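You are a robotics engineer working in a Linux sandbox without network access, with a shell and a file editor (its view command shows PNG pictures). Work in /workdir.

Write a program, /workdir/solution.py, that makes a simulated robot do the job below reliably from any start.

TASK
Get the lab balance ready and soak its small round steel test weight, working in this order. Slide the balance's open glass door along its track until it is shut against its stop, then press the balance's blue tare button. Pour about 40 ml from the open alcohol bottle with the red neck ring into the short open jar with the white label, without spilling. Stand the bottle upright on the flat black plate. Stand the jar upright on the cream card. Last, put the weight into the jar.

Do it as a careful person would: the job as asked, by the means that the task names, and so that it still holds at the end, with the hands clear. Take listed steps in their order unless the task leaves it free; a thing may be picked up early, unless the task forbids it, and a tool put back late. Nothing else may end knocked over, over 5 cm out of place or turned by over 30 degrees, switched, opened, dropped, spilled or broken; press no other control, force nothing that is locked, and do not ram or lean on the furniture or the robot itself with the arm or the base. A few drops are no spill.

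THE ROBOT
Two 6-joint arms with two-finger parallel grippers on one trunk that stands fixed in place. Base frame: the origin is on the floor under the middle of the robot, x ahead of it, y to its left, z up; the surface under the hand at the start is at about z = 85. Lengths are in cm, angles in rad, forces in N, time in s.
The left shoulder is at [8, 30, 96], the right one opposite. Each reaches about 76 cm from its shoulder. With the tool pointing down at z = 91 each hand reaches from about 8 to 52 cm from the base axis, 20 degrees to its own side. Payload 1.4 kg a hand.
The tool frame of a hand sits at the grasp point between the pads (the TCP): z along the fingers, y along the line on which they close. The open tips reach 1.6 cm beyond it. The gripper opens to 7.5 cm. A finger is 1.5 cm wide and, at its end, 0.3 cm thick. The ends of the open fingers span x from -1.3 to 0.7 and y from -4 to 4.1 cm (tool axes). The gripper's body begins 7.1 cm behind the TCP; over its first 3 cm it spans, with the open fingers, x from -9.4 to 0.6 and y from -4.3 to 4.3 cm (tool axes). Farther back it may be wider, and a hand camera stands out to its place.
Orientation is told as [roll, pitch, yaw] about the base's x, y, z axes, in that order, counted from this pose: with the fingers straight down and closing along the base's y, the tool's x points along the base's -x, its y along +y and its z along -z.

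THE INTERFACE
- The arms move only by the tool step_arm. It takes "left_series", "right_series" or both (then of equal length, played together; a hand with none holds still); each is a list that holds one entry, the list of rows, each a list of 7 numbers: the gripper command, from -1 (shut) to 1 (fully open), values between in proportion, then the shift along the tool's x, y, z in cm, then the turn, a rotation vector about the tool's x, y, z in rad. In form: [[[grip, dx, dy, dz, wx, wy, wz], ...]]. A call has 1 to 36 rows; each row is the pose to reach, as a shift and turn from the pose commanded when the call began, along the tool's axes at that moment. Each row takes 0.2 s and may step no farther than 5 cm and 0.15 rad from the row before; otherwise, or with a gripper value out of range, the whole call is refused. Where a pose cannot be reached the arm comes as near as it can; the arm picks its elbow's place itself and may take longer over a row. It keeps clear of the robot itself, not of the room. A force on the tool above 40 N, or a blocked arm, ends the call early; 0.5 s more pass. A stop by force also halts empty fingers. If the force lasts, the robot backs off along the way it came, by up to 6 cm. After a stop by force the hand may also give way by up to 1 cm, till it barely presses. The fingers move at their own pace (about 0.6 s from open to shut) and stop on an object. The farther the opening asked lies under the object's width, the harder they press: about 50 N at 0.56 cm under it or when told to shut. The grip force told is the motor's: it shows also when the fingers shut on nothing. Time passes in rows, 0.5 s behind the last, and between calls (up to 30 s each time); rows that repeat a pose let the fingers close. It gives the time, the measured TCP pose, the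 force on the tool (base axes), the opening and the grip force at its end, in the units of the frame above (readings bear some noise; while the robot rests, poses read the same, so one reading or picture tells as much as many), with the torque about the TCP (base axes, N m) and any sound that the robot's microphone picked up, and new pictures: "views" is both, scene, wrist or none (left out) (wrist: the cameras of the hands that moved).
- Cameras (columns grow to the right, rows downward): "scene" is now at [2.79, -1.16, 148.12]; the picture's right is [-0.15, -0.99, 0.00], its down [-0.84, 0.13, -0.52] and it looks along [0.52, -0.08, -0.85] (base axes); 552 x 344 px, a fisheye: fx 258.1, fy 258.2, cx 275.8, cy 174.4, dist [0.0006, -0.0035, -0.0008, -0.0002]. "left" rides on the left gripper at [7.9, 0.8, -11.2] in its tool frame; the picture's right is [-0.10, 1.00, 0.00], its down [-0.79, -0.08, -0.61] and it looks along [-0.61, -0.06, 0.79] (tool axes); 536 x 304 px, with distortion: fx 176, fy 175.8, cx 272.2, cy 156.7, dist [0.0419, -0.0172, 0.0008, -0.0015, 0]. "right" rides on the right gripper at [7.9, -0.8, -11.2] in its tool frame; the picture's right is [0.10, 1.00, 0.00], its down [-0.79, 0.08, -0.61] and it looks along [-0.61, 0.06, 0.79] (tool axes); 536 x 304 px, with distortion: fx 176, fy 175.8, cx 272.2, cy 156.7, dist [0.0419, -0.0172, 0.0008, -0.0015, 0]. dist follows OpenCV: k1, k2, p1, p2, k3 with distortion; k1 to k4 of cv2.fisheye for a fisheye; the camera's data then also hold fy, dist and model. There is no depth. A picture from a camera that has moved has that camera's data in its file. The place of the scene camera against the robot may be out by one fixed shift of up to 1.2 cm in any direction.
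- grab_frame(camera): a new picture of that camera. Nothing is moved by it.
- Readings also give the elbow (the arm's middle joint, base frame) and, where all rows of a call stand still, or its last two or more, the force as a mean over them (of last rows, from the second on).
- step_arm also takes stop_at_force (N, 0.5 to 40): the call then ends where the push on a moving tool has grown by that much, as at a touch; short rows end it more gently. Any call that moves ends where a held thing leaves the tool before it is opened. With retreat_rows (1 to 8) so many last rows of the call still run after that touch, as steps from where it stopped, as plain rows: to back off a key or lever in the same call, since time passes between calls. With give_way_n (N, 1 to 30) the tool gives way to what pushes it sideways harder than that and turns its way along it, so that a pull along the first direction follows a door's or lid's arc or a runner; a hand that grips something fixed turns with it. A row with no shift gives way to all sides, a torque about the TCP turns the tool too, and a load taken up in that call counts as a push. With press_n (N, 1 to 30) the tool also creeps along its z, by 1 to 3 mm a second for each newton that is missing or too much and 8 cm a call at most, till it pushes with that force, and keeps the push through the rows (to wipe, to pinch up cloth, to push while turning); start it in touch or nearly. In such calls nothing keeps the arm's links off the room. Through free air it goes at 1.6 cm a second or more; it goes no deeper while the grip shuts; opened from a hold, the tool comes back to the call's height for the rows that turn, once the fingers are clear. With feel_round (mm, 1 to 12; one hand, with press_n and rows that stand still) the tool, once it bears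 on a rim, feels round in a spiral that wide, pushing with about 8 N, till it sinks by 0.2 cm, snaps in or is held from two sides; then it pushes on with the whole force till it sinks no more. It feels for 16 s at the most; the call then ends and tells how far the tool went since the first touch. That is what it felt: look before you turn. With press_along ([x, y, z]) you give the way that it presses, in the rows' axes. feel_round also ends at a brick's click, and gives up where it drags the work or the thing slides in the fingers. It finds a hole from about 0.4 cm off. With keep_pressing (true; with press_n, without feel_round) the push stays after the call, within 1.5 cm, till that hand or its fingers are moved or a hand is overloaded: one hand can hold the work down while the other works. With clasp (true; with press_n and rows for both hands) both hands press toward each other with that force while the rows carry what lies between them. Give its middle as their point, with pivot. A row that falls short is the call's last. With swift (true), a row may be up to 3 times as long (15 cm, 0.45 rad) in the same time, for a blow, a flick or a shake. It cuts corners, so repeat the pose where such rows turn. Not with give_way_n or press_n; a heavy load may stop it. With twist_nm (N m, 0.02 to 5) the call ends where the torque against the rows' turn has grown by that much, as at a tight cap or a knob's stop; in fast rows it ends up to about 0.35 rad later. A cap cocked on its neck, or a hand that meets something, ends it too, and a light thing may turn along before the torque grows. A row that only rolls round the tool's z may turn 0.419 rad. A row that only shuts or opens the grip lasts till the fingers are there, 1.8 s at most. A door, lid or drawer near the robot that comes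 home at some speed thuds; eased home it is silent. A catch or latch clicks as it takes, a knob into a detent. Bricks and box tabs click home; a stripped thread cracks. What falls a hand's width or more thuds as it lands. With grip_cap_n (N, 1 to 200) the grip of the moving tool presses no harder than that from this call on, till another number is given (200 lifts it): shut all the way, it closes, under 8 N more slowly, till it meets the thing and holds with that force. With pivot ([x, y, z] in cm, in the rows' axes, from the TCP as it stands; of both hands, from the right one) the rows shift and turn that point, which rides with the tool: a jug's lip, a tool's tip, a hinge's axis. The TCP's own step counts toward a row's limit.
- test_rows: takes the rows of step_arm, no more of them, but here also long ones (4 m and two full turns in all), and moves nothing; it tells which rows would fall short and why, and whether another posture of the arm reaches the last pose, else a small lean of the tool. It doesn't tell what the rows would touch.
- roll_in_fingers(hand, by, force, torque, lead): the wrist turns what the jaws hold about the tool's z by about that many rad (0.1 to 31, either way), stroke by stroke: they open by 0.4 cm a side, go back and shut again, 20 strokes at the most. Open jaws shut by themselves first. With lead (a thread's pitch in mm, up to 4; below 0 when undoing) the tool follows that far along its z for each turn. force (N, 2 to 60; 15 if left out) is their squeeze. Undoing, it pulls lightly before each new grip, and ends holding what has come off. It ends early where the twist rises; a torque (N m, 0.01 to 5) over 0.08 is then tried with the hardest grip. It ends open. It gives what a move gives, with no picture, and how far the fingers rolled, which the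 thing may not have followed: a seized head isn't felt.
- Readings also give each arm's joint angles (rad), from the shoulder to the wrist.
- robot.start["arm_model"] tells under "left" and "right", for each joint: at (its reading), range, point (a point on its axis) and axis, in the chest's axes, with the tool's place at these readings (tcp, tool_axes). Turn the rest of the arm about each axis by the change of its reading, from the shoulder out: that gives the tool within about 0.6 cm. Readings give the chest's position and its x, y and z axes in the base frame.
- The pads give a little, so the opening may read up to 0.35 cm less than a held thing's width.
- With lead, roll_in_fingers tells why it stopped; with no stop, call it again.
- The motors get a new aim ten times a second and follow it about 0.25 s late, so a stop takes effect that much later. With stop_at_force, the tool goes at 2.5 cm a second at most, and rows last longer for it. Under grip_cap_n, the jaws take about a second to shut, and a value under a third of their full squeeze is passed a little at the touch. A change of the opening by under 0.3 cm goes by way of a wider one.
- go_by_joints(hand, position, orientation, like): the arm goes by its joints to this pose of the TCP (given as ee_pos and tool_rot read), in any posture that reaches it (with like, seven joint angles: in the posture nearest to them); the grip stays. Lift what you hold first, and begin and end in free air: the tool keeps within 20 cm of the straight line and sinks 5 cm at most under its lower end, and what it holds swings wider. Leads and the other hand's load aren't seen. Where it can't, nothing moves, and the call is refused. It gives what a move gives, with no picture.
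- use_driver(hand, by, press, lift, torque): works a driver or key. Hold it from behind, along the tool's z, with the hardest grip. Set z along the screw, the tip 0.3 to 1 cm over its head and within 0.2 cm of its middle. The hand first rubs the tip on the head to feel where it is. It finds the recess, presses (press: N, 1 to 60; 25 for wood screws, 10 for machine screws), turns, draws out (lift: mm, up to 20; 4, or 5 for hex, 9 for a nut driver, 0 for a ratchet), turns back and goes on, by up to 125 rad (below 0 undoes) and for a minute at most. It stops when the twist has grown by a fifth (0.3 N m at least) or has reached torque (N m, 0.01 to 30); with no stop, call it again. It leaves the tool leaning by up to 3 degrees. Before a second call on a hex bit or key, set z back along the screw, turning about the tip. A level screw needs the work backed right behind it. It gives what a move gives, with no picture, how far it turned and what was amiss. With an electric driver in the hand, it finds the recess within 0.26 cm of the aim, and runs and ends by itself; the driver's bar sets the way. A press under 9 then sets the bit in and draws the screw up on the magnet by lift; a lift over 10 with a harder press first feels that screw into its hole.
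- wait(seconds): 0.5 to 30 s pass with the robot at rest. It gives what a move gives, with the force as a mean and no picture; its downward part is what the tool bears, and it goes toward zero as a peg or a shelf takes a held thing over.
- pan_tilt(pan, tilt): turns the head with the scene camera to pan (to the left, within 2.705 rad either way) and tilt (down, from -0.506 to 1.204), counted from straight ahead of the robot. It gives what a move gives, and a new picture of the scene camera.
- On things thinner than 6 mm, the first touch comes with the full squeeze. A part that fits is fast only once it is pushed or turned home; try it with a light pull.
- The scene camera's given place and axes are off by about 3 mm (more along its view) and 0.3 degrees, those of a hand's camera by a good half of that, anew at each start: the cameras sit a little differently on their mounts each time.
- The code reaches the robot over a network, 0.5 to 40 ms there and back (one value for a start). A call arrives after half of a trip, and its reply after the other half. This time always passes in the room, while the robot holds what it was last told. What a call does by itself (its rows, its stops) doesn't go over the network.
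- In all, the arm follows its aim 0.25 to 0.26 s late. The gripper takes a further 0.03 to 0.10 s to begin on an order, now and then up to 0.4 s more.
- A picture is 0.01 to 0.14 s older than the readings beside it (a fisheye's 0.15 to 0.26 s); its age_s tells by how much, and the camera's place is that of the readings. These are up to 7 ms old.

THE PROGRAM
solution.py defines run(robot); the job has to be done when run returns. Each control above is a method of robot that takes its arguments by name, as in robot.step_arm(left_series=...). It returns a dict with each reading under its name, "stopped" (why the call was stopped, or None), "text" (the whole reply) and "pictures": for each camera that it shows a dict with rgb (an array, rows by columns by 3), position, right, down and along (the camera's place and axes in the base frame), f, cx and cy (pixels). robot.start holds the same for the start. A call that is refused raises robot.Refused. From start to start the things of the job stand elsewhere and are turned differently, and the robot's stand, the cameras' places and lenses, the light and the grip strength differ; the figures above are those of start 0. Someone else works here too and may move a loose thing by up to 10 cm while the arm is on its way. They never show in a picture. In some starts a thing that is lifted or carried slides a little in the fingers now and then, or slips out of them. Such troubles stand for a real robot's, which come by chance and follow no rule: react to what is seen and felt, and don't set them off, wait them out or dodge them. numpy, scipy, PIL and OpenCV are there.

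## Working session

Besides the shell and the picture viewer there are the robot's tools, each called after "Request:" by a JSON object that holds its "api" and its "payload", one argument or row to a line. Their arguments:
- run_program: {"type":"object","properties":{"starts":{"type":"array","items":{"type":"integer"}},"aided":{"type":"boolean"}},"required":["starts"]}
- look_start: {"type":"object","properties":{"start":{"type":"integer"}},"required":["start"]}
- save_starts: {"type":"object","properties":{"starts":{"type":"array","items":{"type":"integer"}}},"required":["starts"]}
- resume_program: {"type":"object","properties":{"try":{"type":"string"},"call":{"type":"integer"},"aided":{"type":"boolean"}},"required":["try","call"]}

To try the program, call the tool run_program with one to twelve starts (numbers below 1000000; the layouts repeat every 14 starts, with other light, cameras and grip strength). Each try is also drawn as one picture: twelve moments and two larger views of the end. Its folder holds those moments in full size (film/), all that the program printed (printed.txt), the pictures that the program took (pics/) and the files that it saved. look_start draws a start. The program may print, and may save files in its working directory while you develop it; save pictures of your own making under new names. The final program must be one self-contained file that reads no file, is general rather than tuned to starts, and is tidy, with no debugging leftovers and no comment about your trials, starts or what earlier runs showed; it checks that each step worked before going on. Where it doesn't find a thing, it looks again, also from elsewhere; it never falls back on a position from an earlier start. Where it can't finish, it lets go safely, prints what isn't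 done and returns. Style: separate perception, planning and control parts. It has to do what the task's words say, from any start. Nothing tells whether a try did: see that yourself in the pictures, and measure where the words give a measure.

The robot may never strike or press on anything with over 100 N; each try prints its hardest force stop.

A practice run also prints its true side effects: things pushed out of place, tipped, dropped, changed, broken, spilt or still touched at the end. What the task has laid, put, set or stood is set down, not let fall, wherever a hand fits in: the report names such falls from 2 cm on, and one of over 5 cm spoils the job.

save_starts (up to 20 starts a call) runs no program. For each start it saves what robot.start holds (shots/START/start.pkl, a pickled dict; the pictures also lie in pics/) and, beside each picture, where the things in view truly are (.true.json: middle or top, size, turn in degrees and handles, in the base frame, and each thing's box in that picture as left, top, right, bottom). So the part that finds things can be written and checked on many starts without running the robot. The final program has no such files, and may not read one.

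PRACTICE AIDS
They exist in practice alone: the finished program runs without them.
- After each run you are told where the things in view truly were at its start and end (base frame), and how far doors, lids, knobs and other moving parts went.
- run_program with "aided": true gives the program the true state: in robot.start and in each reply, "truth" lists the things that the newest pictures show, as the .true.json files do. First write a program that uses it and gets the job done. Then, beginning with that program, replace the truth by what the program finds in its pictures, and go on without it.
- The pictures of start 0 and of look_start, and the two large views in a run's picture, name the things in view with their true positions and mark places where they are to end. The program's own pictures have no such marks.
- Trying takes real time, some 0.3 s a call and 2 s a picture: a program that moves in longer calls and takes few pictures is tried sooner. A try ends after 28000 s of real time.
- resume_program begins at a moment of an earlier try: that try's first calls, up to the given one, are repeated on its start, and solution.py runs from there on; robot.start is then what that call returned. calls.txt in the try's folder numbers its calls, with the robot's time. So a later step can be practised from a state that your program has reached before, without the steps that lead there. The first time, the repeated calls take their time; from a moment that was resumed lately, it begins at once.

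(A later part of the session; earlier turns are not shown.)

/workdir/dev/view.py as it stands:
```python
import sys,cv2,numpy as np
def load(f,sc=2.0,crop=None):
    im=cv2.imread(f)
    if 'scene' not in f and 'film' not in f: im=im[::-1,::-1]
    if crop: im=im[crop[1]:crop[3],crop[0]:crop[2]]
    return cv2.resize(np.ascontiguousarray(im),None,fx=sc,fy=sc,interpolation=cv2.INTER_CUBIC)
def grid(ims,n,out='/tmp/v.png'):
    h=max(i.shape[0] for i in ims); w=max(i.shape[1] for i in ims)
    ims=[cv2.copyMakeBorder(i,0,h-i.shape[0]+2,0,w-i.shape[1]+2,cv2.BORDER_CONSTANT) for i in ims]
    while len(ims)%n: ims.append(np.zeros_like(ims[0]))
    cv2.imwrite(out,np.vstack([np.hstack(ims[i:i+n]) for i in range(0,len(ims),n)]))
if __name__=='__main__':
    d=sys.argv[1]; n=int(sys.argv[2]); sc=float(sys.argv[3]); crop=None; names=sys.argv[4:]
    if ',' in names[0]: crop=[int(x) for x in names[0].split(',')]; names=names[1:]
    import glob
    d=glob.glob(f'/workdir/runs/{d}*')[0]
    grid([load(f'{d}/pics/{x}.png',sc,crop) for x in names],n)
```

```bash
cd /workdir && cat src/1f_scene.py src/0_base.py
```

```text
def spreads(turn, shift):
    return np.r_[np.full(3, turn * DEG), np.full(3, shift)]


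def adjusted(belief, frame, name):
    """A frame moved by a small unknown turn and shift along its own axes."""
    change, (p, R) = belief[name], frame.pose
    return Frame(joined(frame.pose, Pose(change[3:], rot(change[:3]))),
                 frame.effects + [(name, np.vstack([turns(p, R.T), slides(R.T)]))])


class TrueArm:
    """Where an arm truly is: its readings, with what the belief holds of their errors."""

    OFFSETS = np.array([0.4, 0.35, 0.15, 2.3, 1.9, 2.4]) * DEG
    SAG = np.array([0, 0.95, 1.4, 1.5, 8.5, 0]) * 1e-2 * DEG
    HAND_MIDDLE = np.array([-3.0, 0.0, -12.0])
    DRIFT = spreads(0.12, 0.12)

    def __init__(self, belief, side, kinematics, reading):
        self.belief, self.side, self.kinematics = belief, side, kinematics
        self.reading, self.opening = reading, OPEN
        belief.reset((side, "base"), 0, spreads(0.55, 1.0))
        belief.reset((side, "offsets"), 0, self.OFFSETS)
        belief.reset((side, "drift"), 0, self.DRIFT)
        belief.reset((side, "mount"), 0, spreads(0.17, 0.17))
        # The readings are calibrated to give the tool's place, though not its turn, in the first posture.
        tool = self.tool()
        gains = belief.motions(tool.effects, tool.pose.p)[3:]
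        belief.learn(gains, np.eye(3) / 0.5 ** 2, (reading.p - tool.pose.p) / 0.5 ** 2, 0)

    def note(self, reading, opening):
        """Take in new readings; the farther the arm has moved, the less is known of their error."""
        keep = np.exp(-norm(self.kinematics.joints(reading) - self.kinematics.joints(self.reading)) / 0.3)
        self.belief.loosen((self.side, "drift"), self.DRIFT * np.sqrt(1 - keep ** 2), keep)
        self.reading, self.opening = reading, opening

    def tool(self, reading=None):
        """The frame of the tool when the readings give this pose."""
        reading, kinematics = reading or self.reading, self.kinematics
        joints = kinematics.joints(reading)
        plain, points, axes = kinematics.forward(joints)
        sag = self.SAG * (np.cross(axes, carried(plain, self.HAND_MIDDLE) - points) @ -UP)
        bent, points, axes = kinematics.forward(joints + sag + self.belief[self.side, "offsets"])
        base = adjusted(self.belief, Frame(Pose(kinematics.base, np.eye(3)), []), (self.side, "base"))
        pose = joined(base.pose, shifted(joined(bent, relative(plain, reading)), -kinematics.base))
        frame = Frame(pose, base.effects + [((self.side, "offsets"), turns(points, axes))])
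        return adjusted(self.belief, frame, (self.side, "drift"))

    def reading_for(self, pose):
        """What the readings give when the tool truly has this pose."""
        reading = pose
        for _ in range(3):
            reading = joined(reading, relative(self.tool(reading).pose, pose))
        return reading

    def camera(self, view):
        tool = self.tool()
        frame = Frame(joined(tool.pose, relative(self.reading, view.pose)), tool.effects)
        return adjusted(self.belief, frame, (self.side, "mount"))

    def bodies(self):
        pose = self.tool().pose
        return [(hand_body(self.opening), pose), (forearm_body(self.kinematics.posture(pose)[1]), STANDING)]


Held = namedtuple("Held", "side name pose")


class Look:
    """One picture, from the camera named source; seen tells of each thing whether it was in its place."""

    def __init__(self, source, picture):
        self.source, self.view = source, View(picture)
        self.edges, self.seen = Edges(self.view), {}


class Scene:
    """Estimates from the pictures where the things, the hands and the cameras truly are."""

    def __init__(self, kinematics, readings):
        self.belief = Belief()
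        self.belief.reset("head", 0, spreads(0.35, 0.6))
        self.arms = {side: TrueArm(self.belief, side, kinematics[side], readings[side]) for side in SIDES}
        self.rests, self.handled = {}, set()
        self.held = self.bench = self.clutter = None

    def resting(self):
        """The names of the known things that are in no hand."""
        return [name for name in self.rests if not (self.held and name == self.held.name)]

    def camera(self, look):
        if look.source in SIDES:
            return self.arms[look.source].camera(look.view)
        return adjusted(self.belief, Frame(look.view.pose, []), "head")

    def thing(self, name):
        if self.held and name == self.held.name:
            tool = adjusted(self.belief, self.arms[self.held.side].tool(), "held")
            return Frame(joined(tool.pose, self.held.pose), tool.effects)
        owner = "balance" if name in ("button", "knob") else name
        x, y, yaw = self.belief[owner]
        pose = Pose(np.array([x, y, BENCH]), rot(UP * yaw))
        effects = [(owner, np.vstack([slides(np.eye(3)[:2]), turns(pose.p, UP[None])]))]
        if name == "knob":
            pose = shifted(pose, -self.belief["gap"] * pose.R[:, 0])
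            effects.append(("gap", slides(-pose.R.T[:1])))
        return Frame(joined(pose, self.rests[owner]), effects)

    def expect(self, name, place, spread, rest=STANDING):
        """Believe a thing to be at place (x, y, yaw), resting on the bench in this way."""
        self.belief.reset(name, place, (spread, spread, 5 * DEG))
        self.rests[name] = rest

    def expect_gap(self, gap, spread):
        """Believe the door to stand open by so much."""
        self.belief.reset("gap", gap, [spread])

    def take(self, side, name):
        """The thing is now between the pads, which have centred it."""
        thing = relative(self.arms[side].tool().pose, self.thing(name).pose)
        square = swing(thing.R[:, 2], unit(thing.R[:, 2] * (1, 0, 1)))
        self.held = Held(side, name, Pose(square @ thing.p * (1, 0, 1), square @ thing.R))
        self.belief.reset("held", 0, (0.4 * DEG, 0.6 * DEG, 0.4 * DEG, 0.1, 0.05, 0.1))
        self.handled.add(name)

    def release(self, spread, height=0.0):
        """The held thing now rests this high over the bench, about below where it was held."""
        name, pose = self.held.name, self.thing(self.held.name).pose
        self.held = None
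        if name == "weight" and lies(pose):
            self.expect(name, (*(pose.p + WEIGHT_MIDDLE * pose.R[:, 2])[:2], bearing(pose.R[:, 2])), spread, LYING)
        else:
            self.expect(name, (*pose.p[:2], 0), spread, shifted(STANDING, height * UP))

    def forget(self, name):
        """The thing is no longer in a hand or on the bench."""
        self.held = None if self.held and self.held.name == name else self.held
        self.rests.pop(name, None)

    def _solids(self, but):
        """The arms and the things that can hide another."""
        names = {"balance", "bottle", "jar", "weight"} & set(self.rests) - {but}
        return ([(BODIES[name], self.thing(name).pose) for name in names]
                + [body for arm in self.arms.values() for body in arm.bodies()])

    def _orient(self, look):
        """Learn the camera's turn from upright lines and from those along the bench and the balance."""
        camera, ends = self.camera(look), look.edges.segments()
        far = camera.pose.p + 150 * look.view.sights(ends.mean(1)) @ camera.pose.R.T
        others = [(BODIES[name], self.thing(name).pose) for name in FLATS if name in self.rests]
        for body, pose in self._solids("balance") + others:
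            free = ~body.covers(within(pose, camera.pose.p), within(pose, far), 0.5)
            ends, far = ends[free], far[free]
        if len(ends) >= 8:
            gains = np.vstack([self.belief.gains(camera.effects)[:3], self.belief.gains([("room", [[1.0]])]),
                               self.belief.gains([("balance", UP[:, None])])])
            doubt = np.eye(5) * (0.15 * DEG) ** 2
            directions = [self.belief["room"][0], self.belief["balance"][2]]
            evidence = fit_directions(ends, directions, self.belief.about(gains) + doubt, look.view, camera.pose)
            self.belief.learn(gains, *evidence, doubt)

    def _match(self, look, name, loose=0):
        """Fit a thing near its believed place, loosened by these spreads; also gives a way to learn from it."""
        camera = self.camera(look)
        if name == "fingers":
            arm = self.arms[look.source]
            thing, body = arm.tool(), fingertips_body(arm.opening)
        else:
            thing, body = self.thing(name), BODIES[name]
        solids = self._solids("balance" if name in ("button", "knob") else name)

        def hidden(points):
            if name == "fingers":
                return within(thing.pose, points)[:, 2] < -1.3
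            return np.any([solid.covers(within(pose, camera.pose.p), within(pose, points), 0.15)
                           for solid, pose in solids], 0)

        fit = OutlineFit(look.edges, camera.pose, body, thing.pose, hidden)
        gains = self.belief.motions(thing.effects, fit.middle) - self.belief.motions(camera.effects, fit.middle)
        doubt = np.diag(spreads(0.1 + body.error / body.size / DEG, body.error + 0.3 / fit.scale) ** 2)
        match = fit.match(self.belief.about(gains) + doubt + np.diag(np.zeros(6) + np.square(loose)))
        if name in SHAPES:
            # The edges of glass and of bright steel tell little of a thing's size, and so of its range.
            doubt[3:, 3:] += 0.025 ** 2 * np.outer(fit.middle - camera.pose.p, fit.middle - camera.pose.p)
        return match, lambda: self.belief.learn(gains, match.information, match.pull, doubt)

    def _fits(self, name, match):
        return match.quality > LEAST_QUALITY["lying weight" if name == "weight" and lies(match.pose) else name]

    def _sight(self, look, name):
        """Whether a thing is in its place (None if too little of it would show), learning from it if so."""
        match, learn = self._match(look, name)
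        if self._fits(name, match) and match.shown > 0.25:
            learn()
            return True
        return False if match.shown > 0.55 else None

    def _sight_held(self, look):
        """Like _sight, for the held thing, which may have slid in the fingers."""
        name, tool = self.held.name, self.arms[self.held.side].tool().pose
        before, body = self.thing(name).pose, BODIES[name]
        firm, learn = self._match(look, name)
        downward = np.r_[spreads(4, 0.1)[:5], 0.4 + 0.25 * body.size]
        for slide, margin in ((downward, 0.07), (spreads(7, 0.7), 0.15)):
            loose = self._match(look, name, slide)[0] if firm.quality < 0.92 - margin else firm
            if loose.quality > max(firm.quality + margin, LEAST_QUALITY[name]) and (
                    norm(carried(loose.pose, body.middle) - carried(before, body.middle)) > 0.25
                    or norm(loose.pose.R[:, 2] - before.R[:, 2]) > 0.25 / body.size):
                self.held = self.held._replace(pose=relative(tool, loose.pose))
                self.belief.reset("held", 0, spreads(2, 0.2))
                firm, learn = self._match(look, name)
        if firm.quality <= LEAST_QUALITY[name] and name != "weight" and self._find_in_hand(look):
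            firm, learn = self._match(look, name)
        if firm.quality > LEAST_QUALITY[name]:
            learn()
        return firm.quality > LEAST_QUALITY[name]

    def _find_in_hand(self, look):
        """Search for the held thing where it would be if it had slid far down and swung."""
        held, tool, matches = self.held, self.arms[self.held.side].tool().pose, []
        pose, pads = joined(tool, held.pose), tool.R[:, 1]
        for drop, pitch, roll in product((1.0, 2.2, 3.4), (-14, 0, 14), (-10, 0, 10)):
            turn = rot((pitch * pads + roll * np.cross(pads, UP)) * DEG)
            foot = pose.p - drop * UP
            self.held = held._replace(pose=relative(tool, Pose(tool.p + turn @ (foot - tool.p), turn @ pose.R)))
            matches.append(self._match(look, held.name, spreads(5, 0.6))[0])
        best = max(matches, key=lambda match: match.quality * (match.shown > 0.5))
        found = best.shown > 0.5 and best.quality > LEAST_QUALITY[held.name] + 0.1
        self.held = held._replace(pose=relative(tool, best.pose)) if found else held
        if found:
            self.belief.reset("held", 0, spreads(2, 0.2))
        return found

    def _dipping(self):
        """Whether the held thing hangs in the jar, whose glass and label make its outline deceptive."""
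        if self.held.name != "weight":
            return False
        foot = within(self.thing("jar").pose, self.thing("weight").pose.p)
        return norm(foot[:2]) < MOUTH_RADIUS and foot[2] < SHAPES["jar"].height - 0.8

    def observe(self, look):
        """Learn from all that a picture shows of the things that are known."""
        holds = self.held and self.held.side == look.source
        if look.source in SIDES and not holds and self.arms[look.source].opening > 2.5:
            self._sight(look, "fingers")
        if holds and not self._dipping():
            look.seen[self.held.name] = self._sight_held(look)
        self._orient(look)
        eye, balance = self.camera(look).pose.p, self.thing("balance").pose
        names = sorted(self.resting(), key=lambda name: norm(self.thing(name).pose.p - eye) + 99 * (name == "beaker"))
        if unit(within(balance, eye) - Balance.BUTTON) @ Balance.PANEL_NORMAL > 0.35:
            names.append("button")
        if within(balance, eye)[1] > Balance.KNOB_SHUT[1]:
            names.append("knob")
        for name in names:
            if name in self.rests:
                self.belief.loosen(name, (0.02, 0.02, 0.03 * DEG))
            look.seen[name] = self._sight(look, name)

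    def calibrate(self, look):
        """Observe with a hand's camera whose error is little known, but only if the things then fit."""
        belief = self.belief.copy()
        self.observe(look)
        seen = [answer for name, answer in look.seen.items() if answer is not None and name != "beaker"]
        good = sum(seen) >= max(2, 0.7 * len(seen))
        if not good:
            self.belief.restore(belief)
        return good

    def _materials(self, look, but):
        """The picture's colour classes, with the known things and all beside the bench counted as clear."""
        camera, view = self.camera(look).pose, look.view
        classes = colour_classes(view, camera)
        flats = [(BODIES[name], self.thing(name).pose) for name in FLATS if name in self.rests and name != but]
        known = np.max([silhouette(view, camera, body, pose) for body, pose in self._solids(but) + flats], 0)
        known = cv2.dilate(known, np.ones((3, 3), np.uint8))
        rays = view.sights(np.moveaxis(np.indices(view.size), 0, -1)).swapaxes(0, 1) @ camera.R.T
        spots = camera.p + rays * ((BENCH - camera.p[2]) / np.minimum(rays[..., 2:], -0.01))
        beside = np.zeros_like(known) if self.bench is None else ~self.bench.holds(spots)
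        explained = np.float32(known | beside)
        for material in ("white", "grey", "steel", "glint"):
            classes[material] *= 1 - 0.5 * explained
        return dict(classes, clear=np.maximum(classes["mat"], 0.8 * explained))

    def _possible(self, look, name, feet):
        """Those of these places on the bench where the picture could show the thing."""
        feet = feet[self.bench.holds(feet, 2.5)]
        for other in set(self.rests) & {"balance", "bottle", "jar", "beaker"} - {name} if name in SHAPES else ():
            local = within(self.thing(other).pose, feet + 4 * UP)
            feet = feet[~np.any([part.holds(local, SHAPES[name].radius - 0.8) for part in BODIES[other].parts], 0)]
        if name == "weight":
            # Much else looks like a small grey blob, so keep to the hands' reach and to what was free mat.
            feet = feet[np.min([norm(feet - arm.kinematics.base) for arm in self.arms.values()], 0) < 67]
            if look.source == "scene" and name in self.rests and self.clutter:
                feet = feet[self.clutter.distance(feet + UP) > 0.5]
        return feet

    def find(self, look, name, around=None, radius=14.0, elsewhere=False):
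        """Search a picture for a thing: all over the bench, round a point, or there but not at it."""
        camera, template, by_hand = self.camera(look).pose, TEMPLATES[name], look.source in SIDES
        feet = self._possible(look, name, bench_grid(np.array([35.0, 0, 0]), 80, template.step) if around is None
                              else bench_grid(around, radius, template.step))
        classes, belief, rests, options = self._materials(look, name), self.belief.copy(), dict(self.rests), []
        for spot, score in likely_places(look.view, camera, classes, template, feet):
            if score < template.least - 0.2 * by_hand or (elsewhere and norm(spot[:2] - around[:2]) < 2.5):
                continue
            postures = [(spot + (0, 0, yaw * DEG), STANDING) for yaw in (range(-12, 13, 3) if template.span else [0])]
            if name == "weight" and score > template.least and (by_hand or name in self.handled):
                postures.append((lying_place(look.view, camera, classes, spot), LYING))
            for place, rest in postures:
                self.expect(name, place, 0.4 * template.step + 0.3, rest)
                match = self._match(look, name)[0]
                if self._fits(name, match) and match.shown > 0.4:
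                    options.append((score + match.quality, place, rest))
        if not options:
            self.belief.restore(belief)
            self.rests = rests
            return False
        _, place, rest = max(options, key=lambda option: option[0])
        self.expect(name, place, 0.4 * template.step + 0.3, rest)
        learn = self._match(look, name)[1]
        self.belief.loosen(name, (4, 4, 10 * DEG))
        learn()
        look.seen[name] = True
        return True

    def find_moved(self, look):
        """Search an observed picture for the loose things that were not in their places."""
        by_hand = look.source in SIDES
        for name in self.resting():
            if look.seen[name] is False and (name in ("bottle", "jar") if by_hand else name != "balance"):
                self.find(look, name, self.thing(name).pose.p, 4.0 if by_hand else 14.0)
        if "beaker" not in self.rests and not by_hand:
            self.find(look, "beaker")

    def survey(self, look):
        """Find in a picture of the head's camera what is not known yet."""
        camera = self.camera(look).pose
        corners = mat_corners(look.view, camera, colour_classes(look.view, camera))
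        self.bench = Convex(corners if self.bench is None else np.vstack([corners, self.bench.corners]))
        for name in TEMPLATES:
            if name not in self.rests:
                self.find(look, name)
        if "room" not in self.belief and "balance" in self.rests:
            self.belief.reset("room", main_direction(look.edges, camera), [1.5 * DEG])
            self.expect_gap(0.7 * Balance.TRACK, 3.0)
        if "balance" in self.rests:
            self.observe(look)
            camera = self.camera(look).pose
            self.clutter = Clutter(look.view, camera, self._materials(look, None), self.bench)
"""Shut the balance's door, tare it, pour alcohol into the jar, stand both away and soak the weight.

The file has four parts: perception, planning, control, and the job that ties them together.
Lengths are in cm, angles in rad, forces in N and volumes in ml; places are in the base frame.
"""
from collections import namedtuple
from functools import partial
from itertools import product

import cv2
import numpy as np
from scipy import ndimage
from scipy.spatial import ConvexHull
from scipy.spatial.transform import Rotation

DEG = np.pi / 180
UP = np.array([0.0, 0.0, 1.0])
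BENCH = 85.0
SIDES = ("left", "right")


class Failed(Exception):
    """A step could not be done."""


# ======================================================================================
# Shapes of the things
# ======================================================================================

class Round:
    """A turned shape, given by (radius, height) pairs from its foot to its top."""

    def __init__(self, *profile):
        self.profile = np.array(profile, float)
        self.radius = self.profile[:, 0].max()
        self.height = self.profile[-1, 1]

    def radius_at(self, height):
        return np.interp(height, self.profile[:, 1], self.profile[:, 0])


SHAPES = {
    "bottle": Round((2.68, 0), (3.1, 0.34), (3.1, 9.55), (2.66, 10.1), (1.67, 10.9), (1.67, 12.8)),
    "jar": Round((2.5, 0), (2.8, 0.4), (2.8, 6.55), (2.5, 7.2), (2.35, 7.7), (2.35, 8.8)),
    "beaker": Round((3.5, 0), (3.5, 9.0), (3.8, 9.5)),
    "weight": Round((1.2, 0), (1.2, 2.43), (0.9, 2.59), (0.4, 2.6), (0.4, 3.1), (0.74, 3.23), (0.74, 3.47), (0.5, 3.6)),
}
FLATS = {"plate": (9.2, 6.2, 0.3), "card": (10.5, 7.4, 0.03)}
SUPPORTS = {"bottle": "plate", "jar": "card"}
LOADS = {"bottle": 1.5, "jar": 1.0, "weight": 1.0}
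SQUEEZES = {"bottle": 30.0, "jar": 20.0, "weight": 15.0}
WIDTHS = {"bottle": 6.2, "jar": 5.6, "weight": 1.5}
LIP_RADIUS = 1.5
MOUTH_RADIUS = 2.15
WEIGHT_HEAD, WEIGHT_MIDDLE = 3.3, 1.5
# The tilt at which the alcohol reaches the bottle's lip, and how much runs out with each further rad.
FIRST_DROP, POURED_PER_TILT = 76.15 * DEG, 7.8 / DEG
AMOUNT = 40.0


class Balance:
    """The balance at a place. Its own axes point to its front, out of its door, and up."""

    BUTTON = np.array([9.37, 6.02, 6.2])
    PANEL_NORMAL = np.array([0.38, 0.0, 0.925])
    KNOB_SHUT = np.array([3.0, 11.9, 19.7])
    TRACK = 10.8

    def __init__(self, x, y, yaw, gap=TRACK):
        self.origin = np.array([x, y, BENCH])
        self.yaw = yaw
        self.axes = rot(UP * yaw)
        self.gap = gap

    def place(self, local):
        return self.origin + np.asarray(local) @ self.axes.T

    def local(self, points):
        return (points - self.origin) @ self.axes

    def knob(self, gap=None):
        return self.place(self.KNOB_SHUT - [self.gap if gap is None else gap, 0, 0])


# ======================================================================================
# Poses and paths
# ======================================================================================

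Pose = namedtuple("Pose", "p R")
FINGERS_DOWN = np.diag([-1.0, 1.0, -1.0])


def norm(v):
    return np.linalg.norm(v, axis=-1)


def unit(v):
    return v / norm(v)[..., None]


def level(v):
    """The horizontal part of a vector."""
    return v * np.array([1.0, 1.0, 0.0])


def compass(heading):
    return np.array([np.cos(heading), np.sin(heading), 0.0])


def bearing(v):
    return np.arctan2(v[1], v[0])


def wrap(angle):
    return (angle + np.pi) % (2 * np.pi) - np.pi


def rot(vector):
    return Rotation.from_rotvec(vector).as_matrix()


def rotvec(matrix):
    return Rotation.from_matrix(matrix).as_rotvec()


def swing(a, b):
    """The least rotation that takes the direction a to the direction b."""
    axis = np.cross(a, b)
    return rot(axis / max(norm(axis), 1e-9) * np.arctan2(norm(axis), a @ b))


def aim(heading, lean, roll=0.0):
    """Tool axes with the fingers raised from straight down by lean, toward heading, and rolled."""
    return rot(UP * heading) @ rot([0, -lean, 0]) @ FINGERS_DOWN @ rot(UP * roll)


def carried(pose, local):
    """Points that are given in a pose's own axes, in the base frame."""
    return pose.p + local @ pose.R.T


def within(pose, points):
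    """Points of the base frame in a pose's own axes."""
    return (points - pose.p) @ pose.R


def joined(outer, inner):
    return Pose(carried(outer, inner.p), outer.R @ inner.R)


def relative(outer, pose):
    return Pose(within(outer, pose.p), outer.R.T @ pose.R)


def shifted(pose, by):
    return Pose(pose.p + by, pose.R)


def through(*poses, spacing=1.5, turn=0.08):
    """A path (a Pose of arrays) along straight lines through these poses."""
    points, axes = [poses[0].p[None]], [poses[0].R[None]]
    for a, b in zip(poses, poses[1:]):
        w = rotvec(b.R @ a.R.T)
        count = int(max(1, np.ceil(norm(b.p - a.p) / spacing), np.ceil(norm(w) / turn)))
        s = np.arange(1, count + 1)[:, None] / count
        points.append(a.p + s * (b.p - a.p))
        axes.append(rot(s * w) @ a.R)
    return Pose(np.concatenate(points), np.concatenate(axes))


def between(a, b, share):
    return Pose(a.p + share * (b.p - a.p), b.R)


def blended(start, path):
    """A path bent so that it begins at start."""
    rest = np.linspace(1, 0, len(path.p))[:, None] ** 2
    return Pose(path.p + rest * (start.p - path.p[0]), rot(rest * rotvec(start.R @ path.R[0].T)) @ path.R)


def at(path, index):
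    return Pose(path.p[index], path.R[index])


def lies(thing):
    """Whether a thing with this pose is on its side."""
    return thing.R[2, 2] < 0.5


def lengths_along(path):
    return np.r_[0, np.cumsum(norm(np.diff(path.p, axis=0)))]


def circle(radius, height, count=24):
    a = np.arange(count) * 2 * np.pi / count
    return np.stack([radius * np.cos(a), radius * np.sin(a), np.full(count, height)], -1)


def lattice(xs, ys, zs):
    return np.array(list(product(xs, ys, zs)), float)
```

```bash
cd /workdir && ls runs | tail -30; for d in runs/034_*; do echo "$d pan_tilt=$(grep -c pan_tilt $d/calls.txt) wait=$(grep -c ' wait' $d/calls.txt) calls=$(wc -l < $d/calls.txt) printed=$(cat $d/printed.txt | head -c 200)"; done; cat dev/lv4.py; ls runs/034_start140
```

```text
031_start120
031_start121
031_start125
032_start123
032_start124
032_start126
032_start127
032_start128
032_start129
032_start130
032_start131
032_start132
032_start133
032_start134
032_start135
033_start123
033_start124
033_start132
034_start137
034_start138
034_start139
034_start140
034_start141
034_start142
034_start143
034_start144
034_start145
034_start146
034_start147
034_start148
runs/034_start137 pan_tilt=3 wait=1 calls=241 printed=
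runs/034_start138 pan_tilt=2 wait=1 calls=284 printed=
runs/034_start139 pan_tilt=4 wait=1 calls=223 printed=
runs/034_start140 pan_tilt=7 wait=2 calls=253 printed=Stopped, as the weight cannot be found. Not done: put the weight into the jar; check the result.
runs/034_start141 pan_tilt=2 wait=1 calls=256 printed=
runs/034_start142 pan_tilt=2 wait=1 calls=281 printed=
runs/034_start143 pan_tilt=2 wait=1 calls=255 printed=
runs/034_start144 pan_tilt=3 wait=1 calls=232 printed=
runs/034_start145 pan_tilt=4 wait=1 calls=256 printed=
runs/034_start146 pan_tilt=2 wait=1 calls=246 printed=
runs/034_start147 pan_tilt=2 wait=1 calls=261 printed=
runs/034_start148 pan_tilt=2 wait=1 calls=264 printed=
# lv4.py run:start:ex,ey ... zoomed level of the bottle on the plate
from lv2 import *
def strip(view,pose,r,lo,hi,label):
    cam=view.pose; e=within(pose,cam.p); a0=bearing(e); half=np.arccos(r/norm(level(e)))*.9; st=.0125
    A,Z=np.meshgrid(a0+np.linspace(-half,half,150),np.arange(hi,lo-.001,-st))
    px=view.pixels(within(cam,carried(pose,np.stack([r*np.cos(A),r*np.sin(A),Z],-1))))
    im=cv2.remap(np.float32(view.rgb[...,::-1]),np.float32(px),None,cv2.INTER_CUBIC)
    im=np.uint8(np.clip(128+3.5*(im-cv2.GaussianBlur(im,(0,0),30)),0,255))
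    for z in np.arange(lo,hi+.01,.1):
        y=int(round((hi-z)/st)); big=abs(z*2-round(z*2))<.01; cv2.line(im,(0,y),(10 if big else 4,y),(0,255,255),1)
        if big: cv2.putText(im,'%.1f'%z,(11,y+4),0,.35,(0,255,255),1)
    cv2.putText(im,label,(38,12),0,.4,(0,255,0),1); return im
row=[]
for a in sys.argv[1:]:
    r,s,e=a.split(':'); e=np.array(e.split(','),float)
    vs=list(views(f'/workdir/runs/{r}_start{s}')); n=len(vs)
    q,i,v,pose=best(vs[n*3//5:],'bottle',np.r_[e,85.3]); row.append(strip(v,pose,2.95,4,8,f'{r} {s} #{i}'))
cv2.imwrite('/tmp/v.png',np.hstack(row))
calls.txt
film
film.png
pics
printed.txt
solution.py
```

```bash
cd /workdir && cat dev/lv2.py; cat dev/P.py; cat dev/logwrap.py; cat dev/rp.py; cat build.sh; ls dev
```

```text
# lv2.py : liquid levels from the pics of clean runs.  args: PREFIX start:bx,by:ex,ey ...
from lib import *
def unwrap(view,cam,pose,r,top,label=''):
    e=within(pose,cam.p); a0=bearing(e); half=np.arccos(r/norm(level(e)))*.95
    A,Z=np.meshgrid(a0+np.linspace(-half,half,130),np.arange(top,-.01,-.025))
    px=view.pixels(within(cam,carried(pose,np.stack([r*np.cos(A),r*np.sin(A),Z],-1))))
    im=cv2.remap(np.float32(view.rgb[...,::-1]),np.float32(px),None,cv2.INTER_CUBIC)
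    im=np.uint8(np.clip(128+3.0*(im-cv2.GaussianBlur(im,(0,0),40)),0,255))
    for z in range(int(top)+1):
        y=int((top-z)/.025); cv2.line(im,(0,y),(8,y),(0,255,255),1); cv2.putText(im,str(z),(9,y+4),0,.35,(0,255,255),1)
    cv2.putText(im,label,(25,12),0,.45,(0,255,0),1); return im
def views(d):
    for f in sorted(glob.glob(d+'/pics/*_left.png')+glob.glob(d+'/pics/*_right.png')):
        p=json.load(open(f[:-3]+'json')); p['rgb']=cv2.imread(f)[...,::-1]; yield int(os.path.basename(f)[:3]),View(p)
def best(vs,name,foot):
    out=[]
    for i,v in vs:
        if not 15<norm(v.pose.p-foot)<25 or not v.shows(v.pixels(within(v.pose,foot+np.array([[0,0,0],[0,0,12.]]))),10).all(): continue
        m=OutlineFit(Edges(v),v.pose,BODIES[name],Pose(foot,np.eye(3)),lambda p:np.zeros(len(p),bool)).match(np.diag(spreads(2.5,1.0)**2))
        if m.pose.R[2,2]>.99: out.append((m.quality,i,v,m.pose))
    return max(out,key=lambda o:o[0])
if __name__=='__main__':
    rows=[[],[]]
    for a in sys.argv[2:]:
        s,b,e=a.split(':'); b,e=[np.array(x.split(','),float) for x in (b,e)]
        vs=list(views(f'/workdir/runs/{sys.argv[1]}_start{s}')); n=len(vs)
        for row,part,foot in ((rows[0],vs[n//8:n*2//5],np.r_[b,85]),(rows[1],vs[n*3//5:],np.r_[e,85.3])):
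            q,i,v,pose=best(part,'bottle',foot); print(s,i,'%.2f'%q,end=' | '); row.append(unwrap(v,v.pose,pose,3.0,9,f'{s} #{i}'))
    cv2.imwrite('/tmp/v.png',np.vstack([np.hstack(r) for r in rows]))
# P.py RUN ncols scale first last : the raw pics of a clean run -> /tmp/v.png
import sys,glob,os,cv2,json,numpy as np
from view import grid
d=glob.glob('/workdir/runs/'+sys.argv[1])[0]; sc=float(sys.argv[3]); ims=[]
for f in sorted(glob.glob(d+'/pics/*.png')):
    b=os.path.basename(f); i=int(b[:3])
    if int(sys.argv[4])<=i<=int(sys.argv[5]):
        im=cv2.imread(f); im=im if 'scene' in b else im[::-1,::-1]
        im=cv2.resize(np.ascontiguousarray(im),None,fx=sc,fy=sc,interpolation=cv2.INTER_CUBIC)
        cv2.putText(im,b[:-4]+' '+str(np.round(json.load(open(f[:-3]+'json'))['position'],0)),(4,14),0,.45,(0,255,255),1,cv2.LINE_AA); ims.append(im)
grid(ims,int(sys.argv[2]))


# ---- dev logging
import pickle as _pickle, traceback as _tb, time as _time, sys as _sys
LOG, TXT, _Q, _JOB = [], [], {}, []
np.set_printoptions(precision=2, suppress=True, linewidth=250)
_NAMES = {'bottle': 'alcohol bottle', 'jar': 'nozzle tip jar', 'beaker': 'lab beaker', 'weight': 'test weight', 'plate': 'black shim plate', 'card': 'lot card'}
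def _tag():
    f, names = _sys._getframe(1), []
    while f:
        if isinstance(f.f_locals.get('self'), Worker) and not f.f_code.co_name.startswith('<') and f.f_code.co_name not in ('picture', 'look', '_w', '_p', 'persist'):
            names.append(f.f_code.co_name + ':%d' % f.f_lineno * (len(names) < 9 and f.f_code.co_name in ('_push_door', '_press_button', '_grip', 'set_down', '_pour_out', '_dip', 'stand')))
        f = f.f_back
    return '/'.join(names[::-1])
def say(*a):
    TXT.append('%3d ' % (len(LOG) - 1) + ' '.join(str(np.round(x, 2)) if isinstance(x, (np.ndarray, float)) else str(x) for x in a))
def _pack(reply):
    r = dict(reply)
    r['pictures'] = {k: dict(p, rgb=None, png=cv2.imencode('.png', p['rgb'])[1]) for k, p in (reply.get('pictures') or {}).items()}
    return r
_call = Link.call
def _logged(self, tool, **arguments):
    reply = _call(self, tool, **arguments)
    LOG.append((_tag(), _pack(reply), {'tool': tool, 'args': arguments}))
    extra = [l for l in reply.get('text', '').split('\n') if l and not l.startswith(('left', 'right', 'time', 'chest', 'head pan', 'truth', 'taken', 'stops so far'))]
    if extra or reply.get('stopped'):
        say('!!', LOG[-1][0], reply.get('stopped'), [e[:200] for e in extra]); 'click' in TXT[-1] or print(TXT[-1][:200])
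    return reply
Link.call = _logged
_match = Scene._match
def _m(self, look, name, loose=0):
    r = _match(self, look, name, loose); _Q[name] = (r[0].quality, r[0].shown); return r
Scene._match = _m
EVENTS, _DEPTH = [], [0]
_init = Look.__init__
def _i(self, source, picture):
    _init(self, source, picture); self.index = len(LOG) - 1
Look.__init__ = _i
def _record(cls, name):
    old = getattr(cls, name)
    def _w(self, *a, **k):
        if not _DEPTH[0]:
            EVENTS.append((len(LOG) - 1, getattr(self, 'side', None), name, [('look', x.index) if isinstance(x, Look) else ('pose', tuple(x)) if isinstance(x, Pose) else ('', x) for x in a], k))
        _DEPTH[0] += 1
        try: return old(self, *a, **k)
        finally: _DEPTH[0] -= 1
    setattr(cls, name, _w)
_record(TrueArm, 'note')
for _n in ('survey', 'observe', 'calibrate', 'find', 'find_moved', 'take', 'release', 'expect_gap', 'forget'): _record(Scene, _n)
_observe = Scene.observe
def _o(self, look):
    _Q.clear(); i = look.index; reply = LOG[i][1]
    before = {k: a.tool().pose for k, a in self.arms.items()}
    _observe(self, look)
    reply['est'] = dict(camera=tuple(self.camera(look).pose), things={n: tuple(self.thing(n).pose) for n in list(self.rests) + ['knob', 'button']},
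                        tools={k: tuple(a.tool().pose) for k, a in self.arms.items()}, seen=dict(look.seen), belief=self.belief.copy(), held=self.held and (self.held.side, self.held.name, tuple(self.held.pose)),
                        rests={n: tuple(p) for n, p in self.rests.items()}, opening={k: a.opening for k, a in self.arms.items()})
    s = ' '.join('%s%s%02d' % (n[:3], {True: '+', False: '!', None: '?'}[look.seen.get(n, True)], q * 100) for n, (q, sh) in _Q.items() if sh > 0.15)
    if look.source in SIDES:
        a, b = self.arms[look.source].tool().pose, before[look.source]
        s += ' | d %.2f %.1f' % (norm(a.p - b.p), norm(rotvec(a.R @ b.R.T)) / DEG)
    T = {t['name']: t for t in reply.get('truth', [])}
    if self.held:
        pose = self.thing(self.held.name).pose; t = T.get(_NAMES[self.held.name])
        s += ' | tilt %.1f z %.2f' % (np.arccos(min(pose.R[2, 2], 1)) / DEG, pose.p[2] - BENCH)
        if t: s += ' true %s err %s' % (t['tilt'], carried(pose, UP * SHAPES[self.held.name].height / 2) - t['centre'])
    if T:
        s += ' | ' + ' '.join('%s%s' % (n[:3], (self.thing(n).pose.p[:2] - T[_NAMES[n]]['centre'][:2]).round(1)) for n in self.resting() if look.seen.get(n) and _NAMES.get(n) in T and n != 'beaker')
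    if 'door' in LOG[i][0]: s += ' gap %.2f %s' % (self.belief['gap'][0], T.get('lab balance side door', {}).get('now', ''))
    if 'tare' in LOG[i][0]: s += ' button %s' % T.get('lab balance tare button', {}).get('now', '')
    say(LOG[i][0], look.source[0].upper(), s)
Scene.observe = _o
_find = Scene.find
def _f(self, look, name, *a, **k):
    old = self.thing(name).pose.p if name in self.rests else None
    r = _find(self, look, name, *a, **k)
    if name != 'beaker' or r: say('  find', name, look.source, r, old, self.thing(name).pose.p if r else '', self.rests[name].p[2] if r else '', np.array(_Q.get(name, 0)))
    if r and old is not None and norm(old - self.thing(name).pose.p) > 1.5: print(TXT[-1])
    return r
Scene.find = _f
def _wrap(cls, name, show):
    old = getattr(cls, name)
    def _w(self, *a, **k):
        r = old(self, *a, **k); show(self, r, *a); return r
    setattr(cls, name, _w)
_wrap(Worker, 'align', lambda s, r, arm, goal, *a: say('  align', r, arm.pose.p - goal().p, rotvec(arm.pose.R @ goal().R.T) / DEG))
_wrap(Worker, 'recover', lambda *a: print('recovered'))
_wrap(Planner, 'take', lambda s, g, name, *a: g and say('  TAKE', name, g.side, g.score, 'head', bearing(g.pose.R[:, 2]) / DEG, 'lean', np.arccos(-g.pose.R[2, 2]) / DEG))
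_wrap(Worker, 'inspect_weight', lambda s, r: (say('  INSPECT', lies(s.scene.thing('weight').pose), s.scene.belief['weight'] / (1, 1, DEG), [(t['centre'], t['yaw'], t['tilt']) for t in LOG[-1][1].get('truth', []) if t['name'] == 'test weight']), print(TXT[-1])))
_wrap(Planner, 'door', lambda s, g: g and say('  DOOR', g.side, g.score, (bearing(g.R[:, 2]) - s.world.balance.yaw) / DEG + 90, np.arccos(-g.R[2, 2]) / DEG))
_wrap(Planner, 'button', lambda s, g: g and say('  BUTTON', g.side, g.score, bearing(g.R[:, 2]) / DEG, np.arccos(-g.R[2, 2]) / DEG, np.arcsin(g.R[2, 1]) / DEG))
_wrap(Job, '_pour_out', lambda s, r, arm, g, h: (say('  POUR', r, g.score, g.heading / DEG, bearing(g.way) / DEG, g.lift, 'tilt', s._tilt() / DEG), print(TXT[-1])))
_wrap(Job, '_push_door', lambda s, r, *a: (say('  door', r), r or print(TXT[-1])))
_wrap(Job, '_press_button', lambda s, r, *a: (say('  press', r), r or print(TXT[-1])))
_persist = Worker.persist
def _p(self, step):
    try: return _persist(self, step)
    except Failed: raise
    except Exception: print(_tb.format_exc()[-1000:]); raise
Worker.persist = _p
_run = run
def run(robot):
    LOG.clear(); TXT.clear(); EVENTS.clear(); LOG.append(('start', _pack(robot.start), None)); t = _time.process_time()
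    try:
        _run(robot)
    except Exception:
        print(_tb.format_exc()[-1200:])
    finally:
        print('calls', len(LOG) - 1, 'pics', sum(len(r['pictures']) for _, r, _ in LOG), 'cpu %.0f' % (_time.process_time() - t))
        LOG[0][1]['events'] = EVENTS; _pickle.dump(LOG, open('log.pkl', 'wb')); open('log.txt', 'w').write('\n'.join(TXT) + '\n')
# offline replay of the perception events of a logged run
from V import *
NAMES={'bottle': 'alcohol bottle', 'jar': 'nozzle tip jar', 'beaker': 'lab beaker', 'weight': 'test weight', 'plate': 'black shim plate', 'card': 'lot card'}
def rpose(r,side): return Pose(np.array(r[side+'_ee_pos'],float),Rotation.from_euler('xyz',r[side+'_tool_rot']).as_matrix()@FINGERS_DOWN)
def fresh(L):
    s=L[0][1]; chest=np.array(s['chest position'])
    return Scene({k:Kinematics(s['arm_model'][k],chest) for k in SIDES},{k:rpose(s,k) for k in SIDES})
def mklook(L,i):
    k,p=list(L[i][1]['pictures'].items())[0]; l=Look(k,p); l.index=i; return l
def replay(L,upto=10**9,scene=None,first=0):
    """yields (call, method, args, result, scene)"""
    scene=scene or fresh(L); looks={}
    for i,side,name,args,kw in L[0][1]['events']:
        if i>upto: break
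        if i<first: continue
        a=[]
        for kind,x in args:
            if kind=='look':
                if x not in looks: looks={k:v for k,v in looks.items() if k>x-8}; looks[x]=mklook(L,x)
                x=looks[x]
            a.append((x[0][2] if name=='release' else Pose(*x)) if kind=='pose' else x)
        yield i,name,a,getattr(scene.arms[side] if name=='note' else scene,name)(*a,**kw),scene
def at_look(L,i):
    """the scene as logged after look i"""
    sc=fresh(L); e=L[i][1]['est']; b=e['belief']; sc.belief.restore((dict(b[0]),b[1].copy(),b[2].copy()))
    sc.rests={n:Pose(*p) for n,p in e['rests'].items()}; r=L[i][1]['_readings'] or L[i][1]
    if e['held']: sc.held=Held(e['held'][0],e['held'][1],Pose(*e['held'][2]))
    for k,a in sc.arms.items(): a.reading=rpose(r,k); a.opening=r[k+'_opening']
    return sc
#!/bin/bash
# build.sh [dev [extra.py]] : concatenates src into solution.py
cd /workdir; cat $(ls src/*.py | sort) > solution.py
if [ "$1" = dev ]; then [ -n "$2" ] && cat "$2" >> solution.py; cat dev/logwrap.py >> solution.py; fi
python3 -c "import solution" && wc -l solution.py; rm -rf __pycache__
L.py
P.py
V.py
b1.py
core.py
cov.py
cov2.py
data.py
dp.py
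e1.py
e2.py
e3.py
e4.py
e5.py
ed.py
final_032.py
final_034.py
fs.py
g1.py
g10.py
g11.py
g2.py
g3.py
g4.py
g5.py
g6.py
g7.py
g8.py
g9.py
h1.py
h2.py
h3.py
h4.py
h5.py
h6.py
h7.py
j1.py
j2.py
job1.py
lg.sh
lib.py
logwrap.py
lv.py
lv2.py
lv3.py
lv4.py
ly.py
ly2.py
ly3.py
m1.py
old
ov.py
r13.py
r2.py
rp.py
s1.py
s10.py
s11.py
s2.py
s3.py
s4.py
s5.py
s6.py
s7.py
s8.py
s9.py
src_025
src_031
t1.py
t2.py
t3.py
t4.py
t5.py
t6.py
t7.py
t8.py
t9.py
tr.py
v1.py
v2.py
view.py
x_fetch.py
x_fric.py
x_grip.py
x_lying.py
x_measure.py
x_slide.py
x_topple.py
```

```bash
cd /workdir && export MALLOC_TRIM_THRESHOLD_=1000000000 MALLOC_MMAP_THRESHOLD_=1000000000; tail -60 runs/034_start140/calls.txt | cut -c1-200; ls runs/034_start140/pics | tail -40
```

```text
194 328.7 s step_arm
195 328.8 s grab_frame
196 329.7 s grab_frame
197 335.0 s step_arm
198 336.7 s step_arm
199 336.7 s grab_frame
200 337.4 s grab_frame
201 340.3 s step_arm
202 340.4 s grab_frame
203 342.9 s step_arm
204 342.9 s grab_frame
205 345.4 s step_arm
206 346.7 s step_arm
207 348.1 s step_arm
208 348.1 s grab_frame
209 350.4 s step_arm
210 350.4 s grab_frame
211 352.8 s step_arm
212 354.2 s step_arm
213 354.2 s grab_frame
214 358.5 s step_arm
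215 360.5 s step_arm
216 360.5 s grab_frame
217 363.4 s step_arm
218 363.5 s grab_frame
219 366.6 s step_arm
220 367.8 s wait
221 370.4 s step_arm
222 374.5 s step_arm
223 375.6 s pan_tilt
224 377.6 s pan_tilt
225 379.8 s pan_tilt
226 381.8 s pan_tilt
227 383.7 s pan_tilt
228 387.2 s step_arm
229 387.3 s grab_frame
230 390.7 s step_arm
231 390.7 s grab_frame
232 394.7 s step_arm
233 394.7 s grab_frame
234 398.5 s step_arm
235 398.6 s grab_frame
236 402.5 s step_arm
237 402.5 s grab_frame
238 405.8 s step_arm
239 405.8 s grab_frame
240 410.2 s step_arm
241 414.8 s step_arm
242 414.8 s grab_frame
243 417.7 s step_arm
244 417.7 s grab_frame
245 421.2 s step_arm
246 421.2 s grab_frame
247 424.4 s step_arm
248 424.5 s grab_frame
249 427.7 s step_arm
250 427.7 s grab_frame
251 431.3 s step_arm
252 431.4 s grab_frame
253 437.9 s step_arm
245_left.json
245_left.png
249_left.json
249_left.png
251_left.json
251_left.png
256_scene.json
256_scene.png
257_scene.json
257_scene.png
258_scene.json
258_scene.png
259_scene.json
259_scene.png
260_scene.json
260_scene.png
262_left.json
262_left.png
264_left.json
264_left.png
266_left.json
266_left.png
268_left.json
268_left.png
270_left.json
270_left.png
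273_left.json
273_left.png
276_right.json
276_right.png
278_right.json
278_right.png
280_right.json
280_right.png
282_right.json
282_right.png
285_right.json
285_right.png
287_right.json
287_right.png
```

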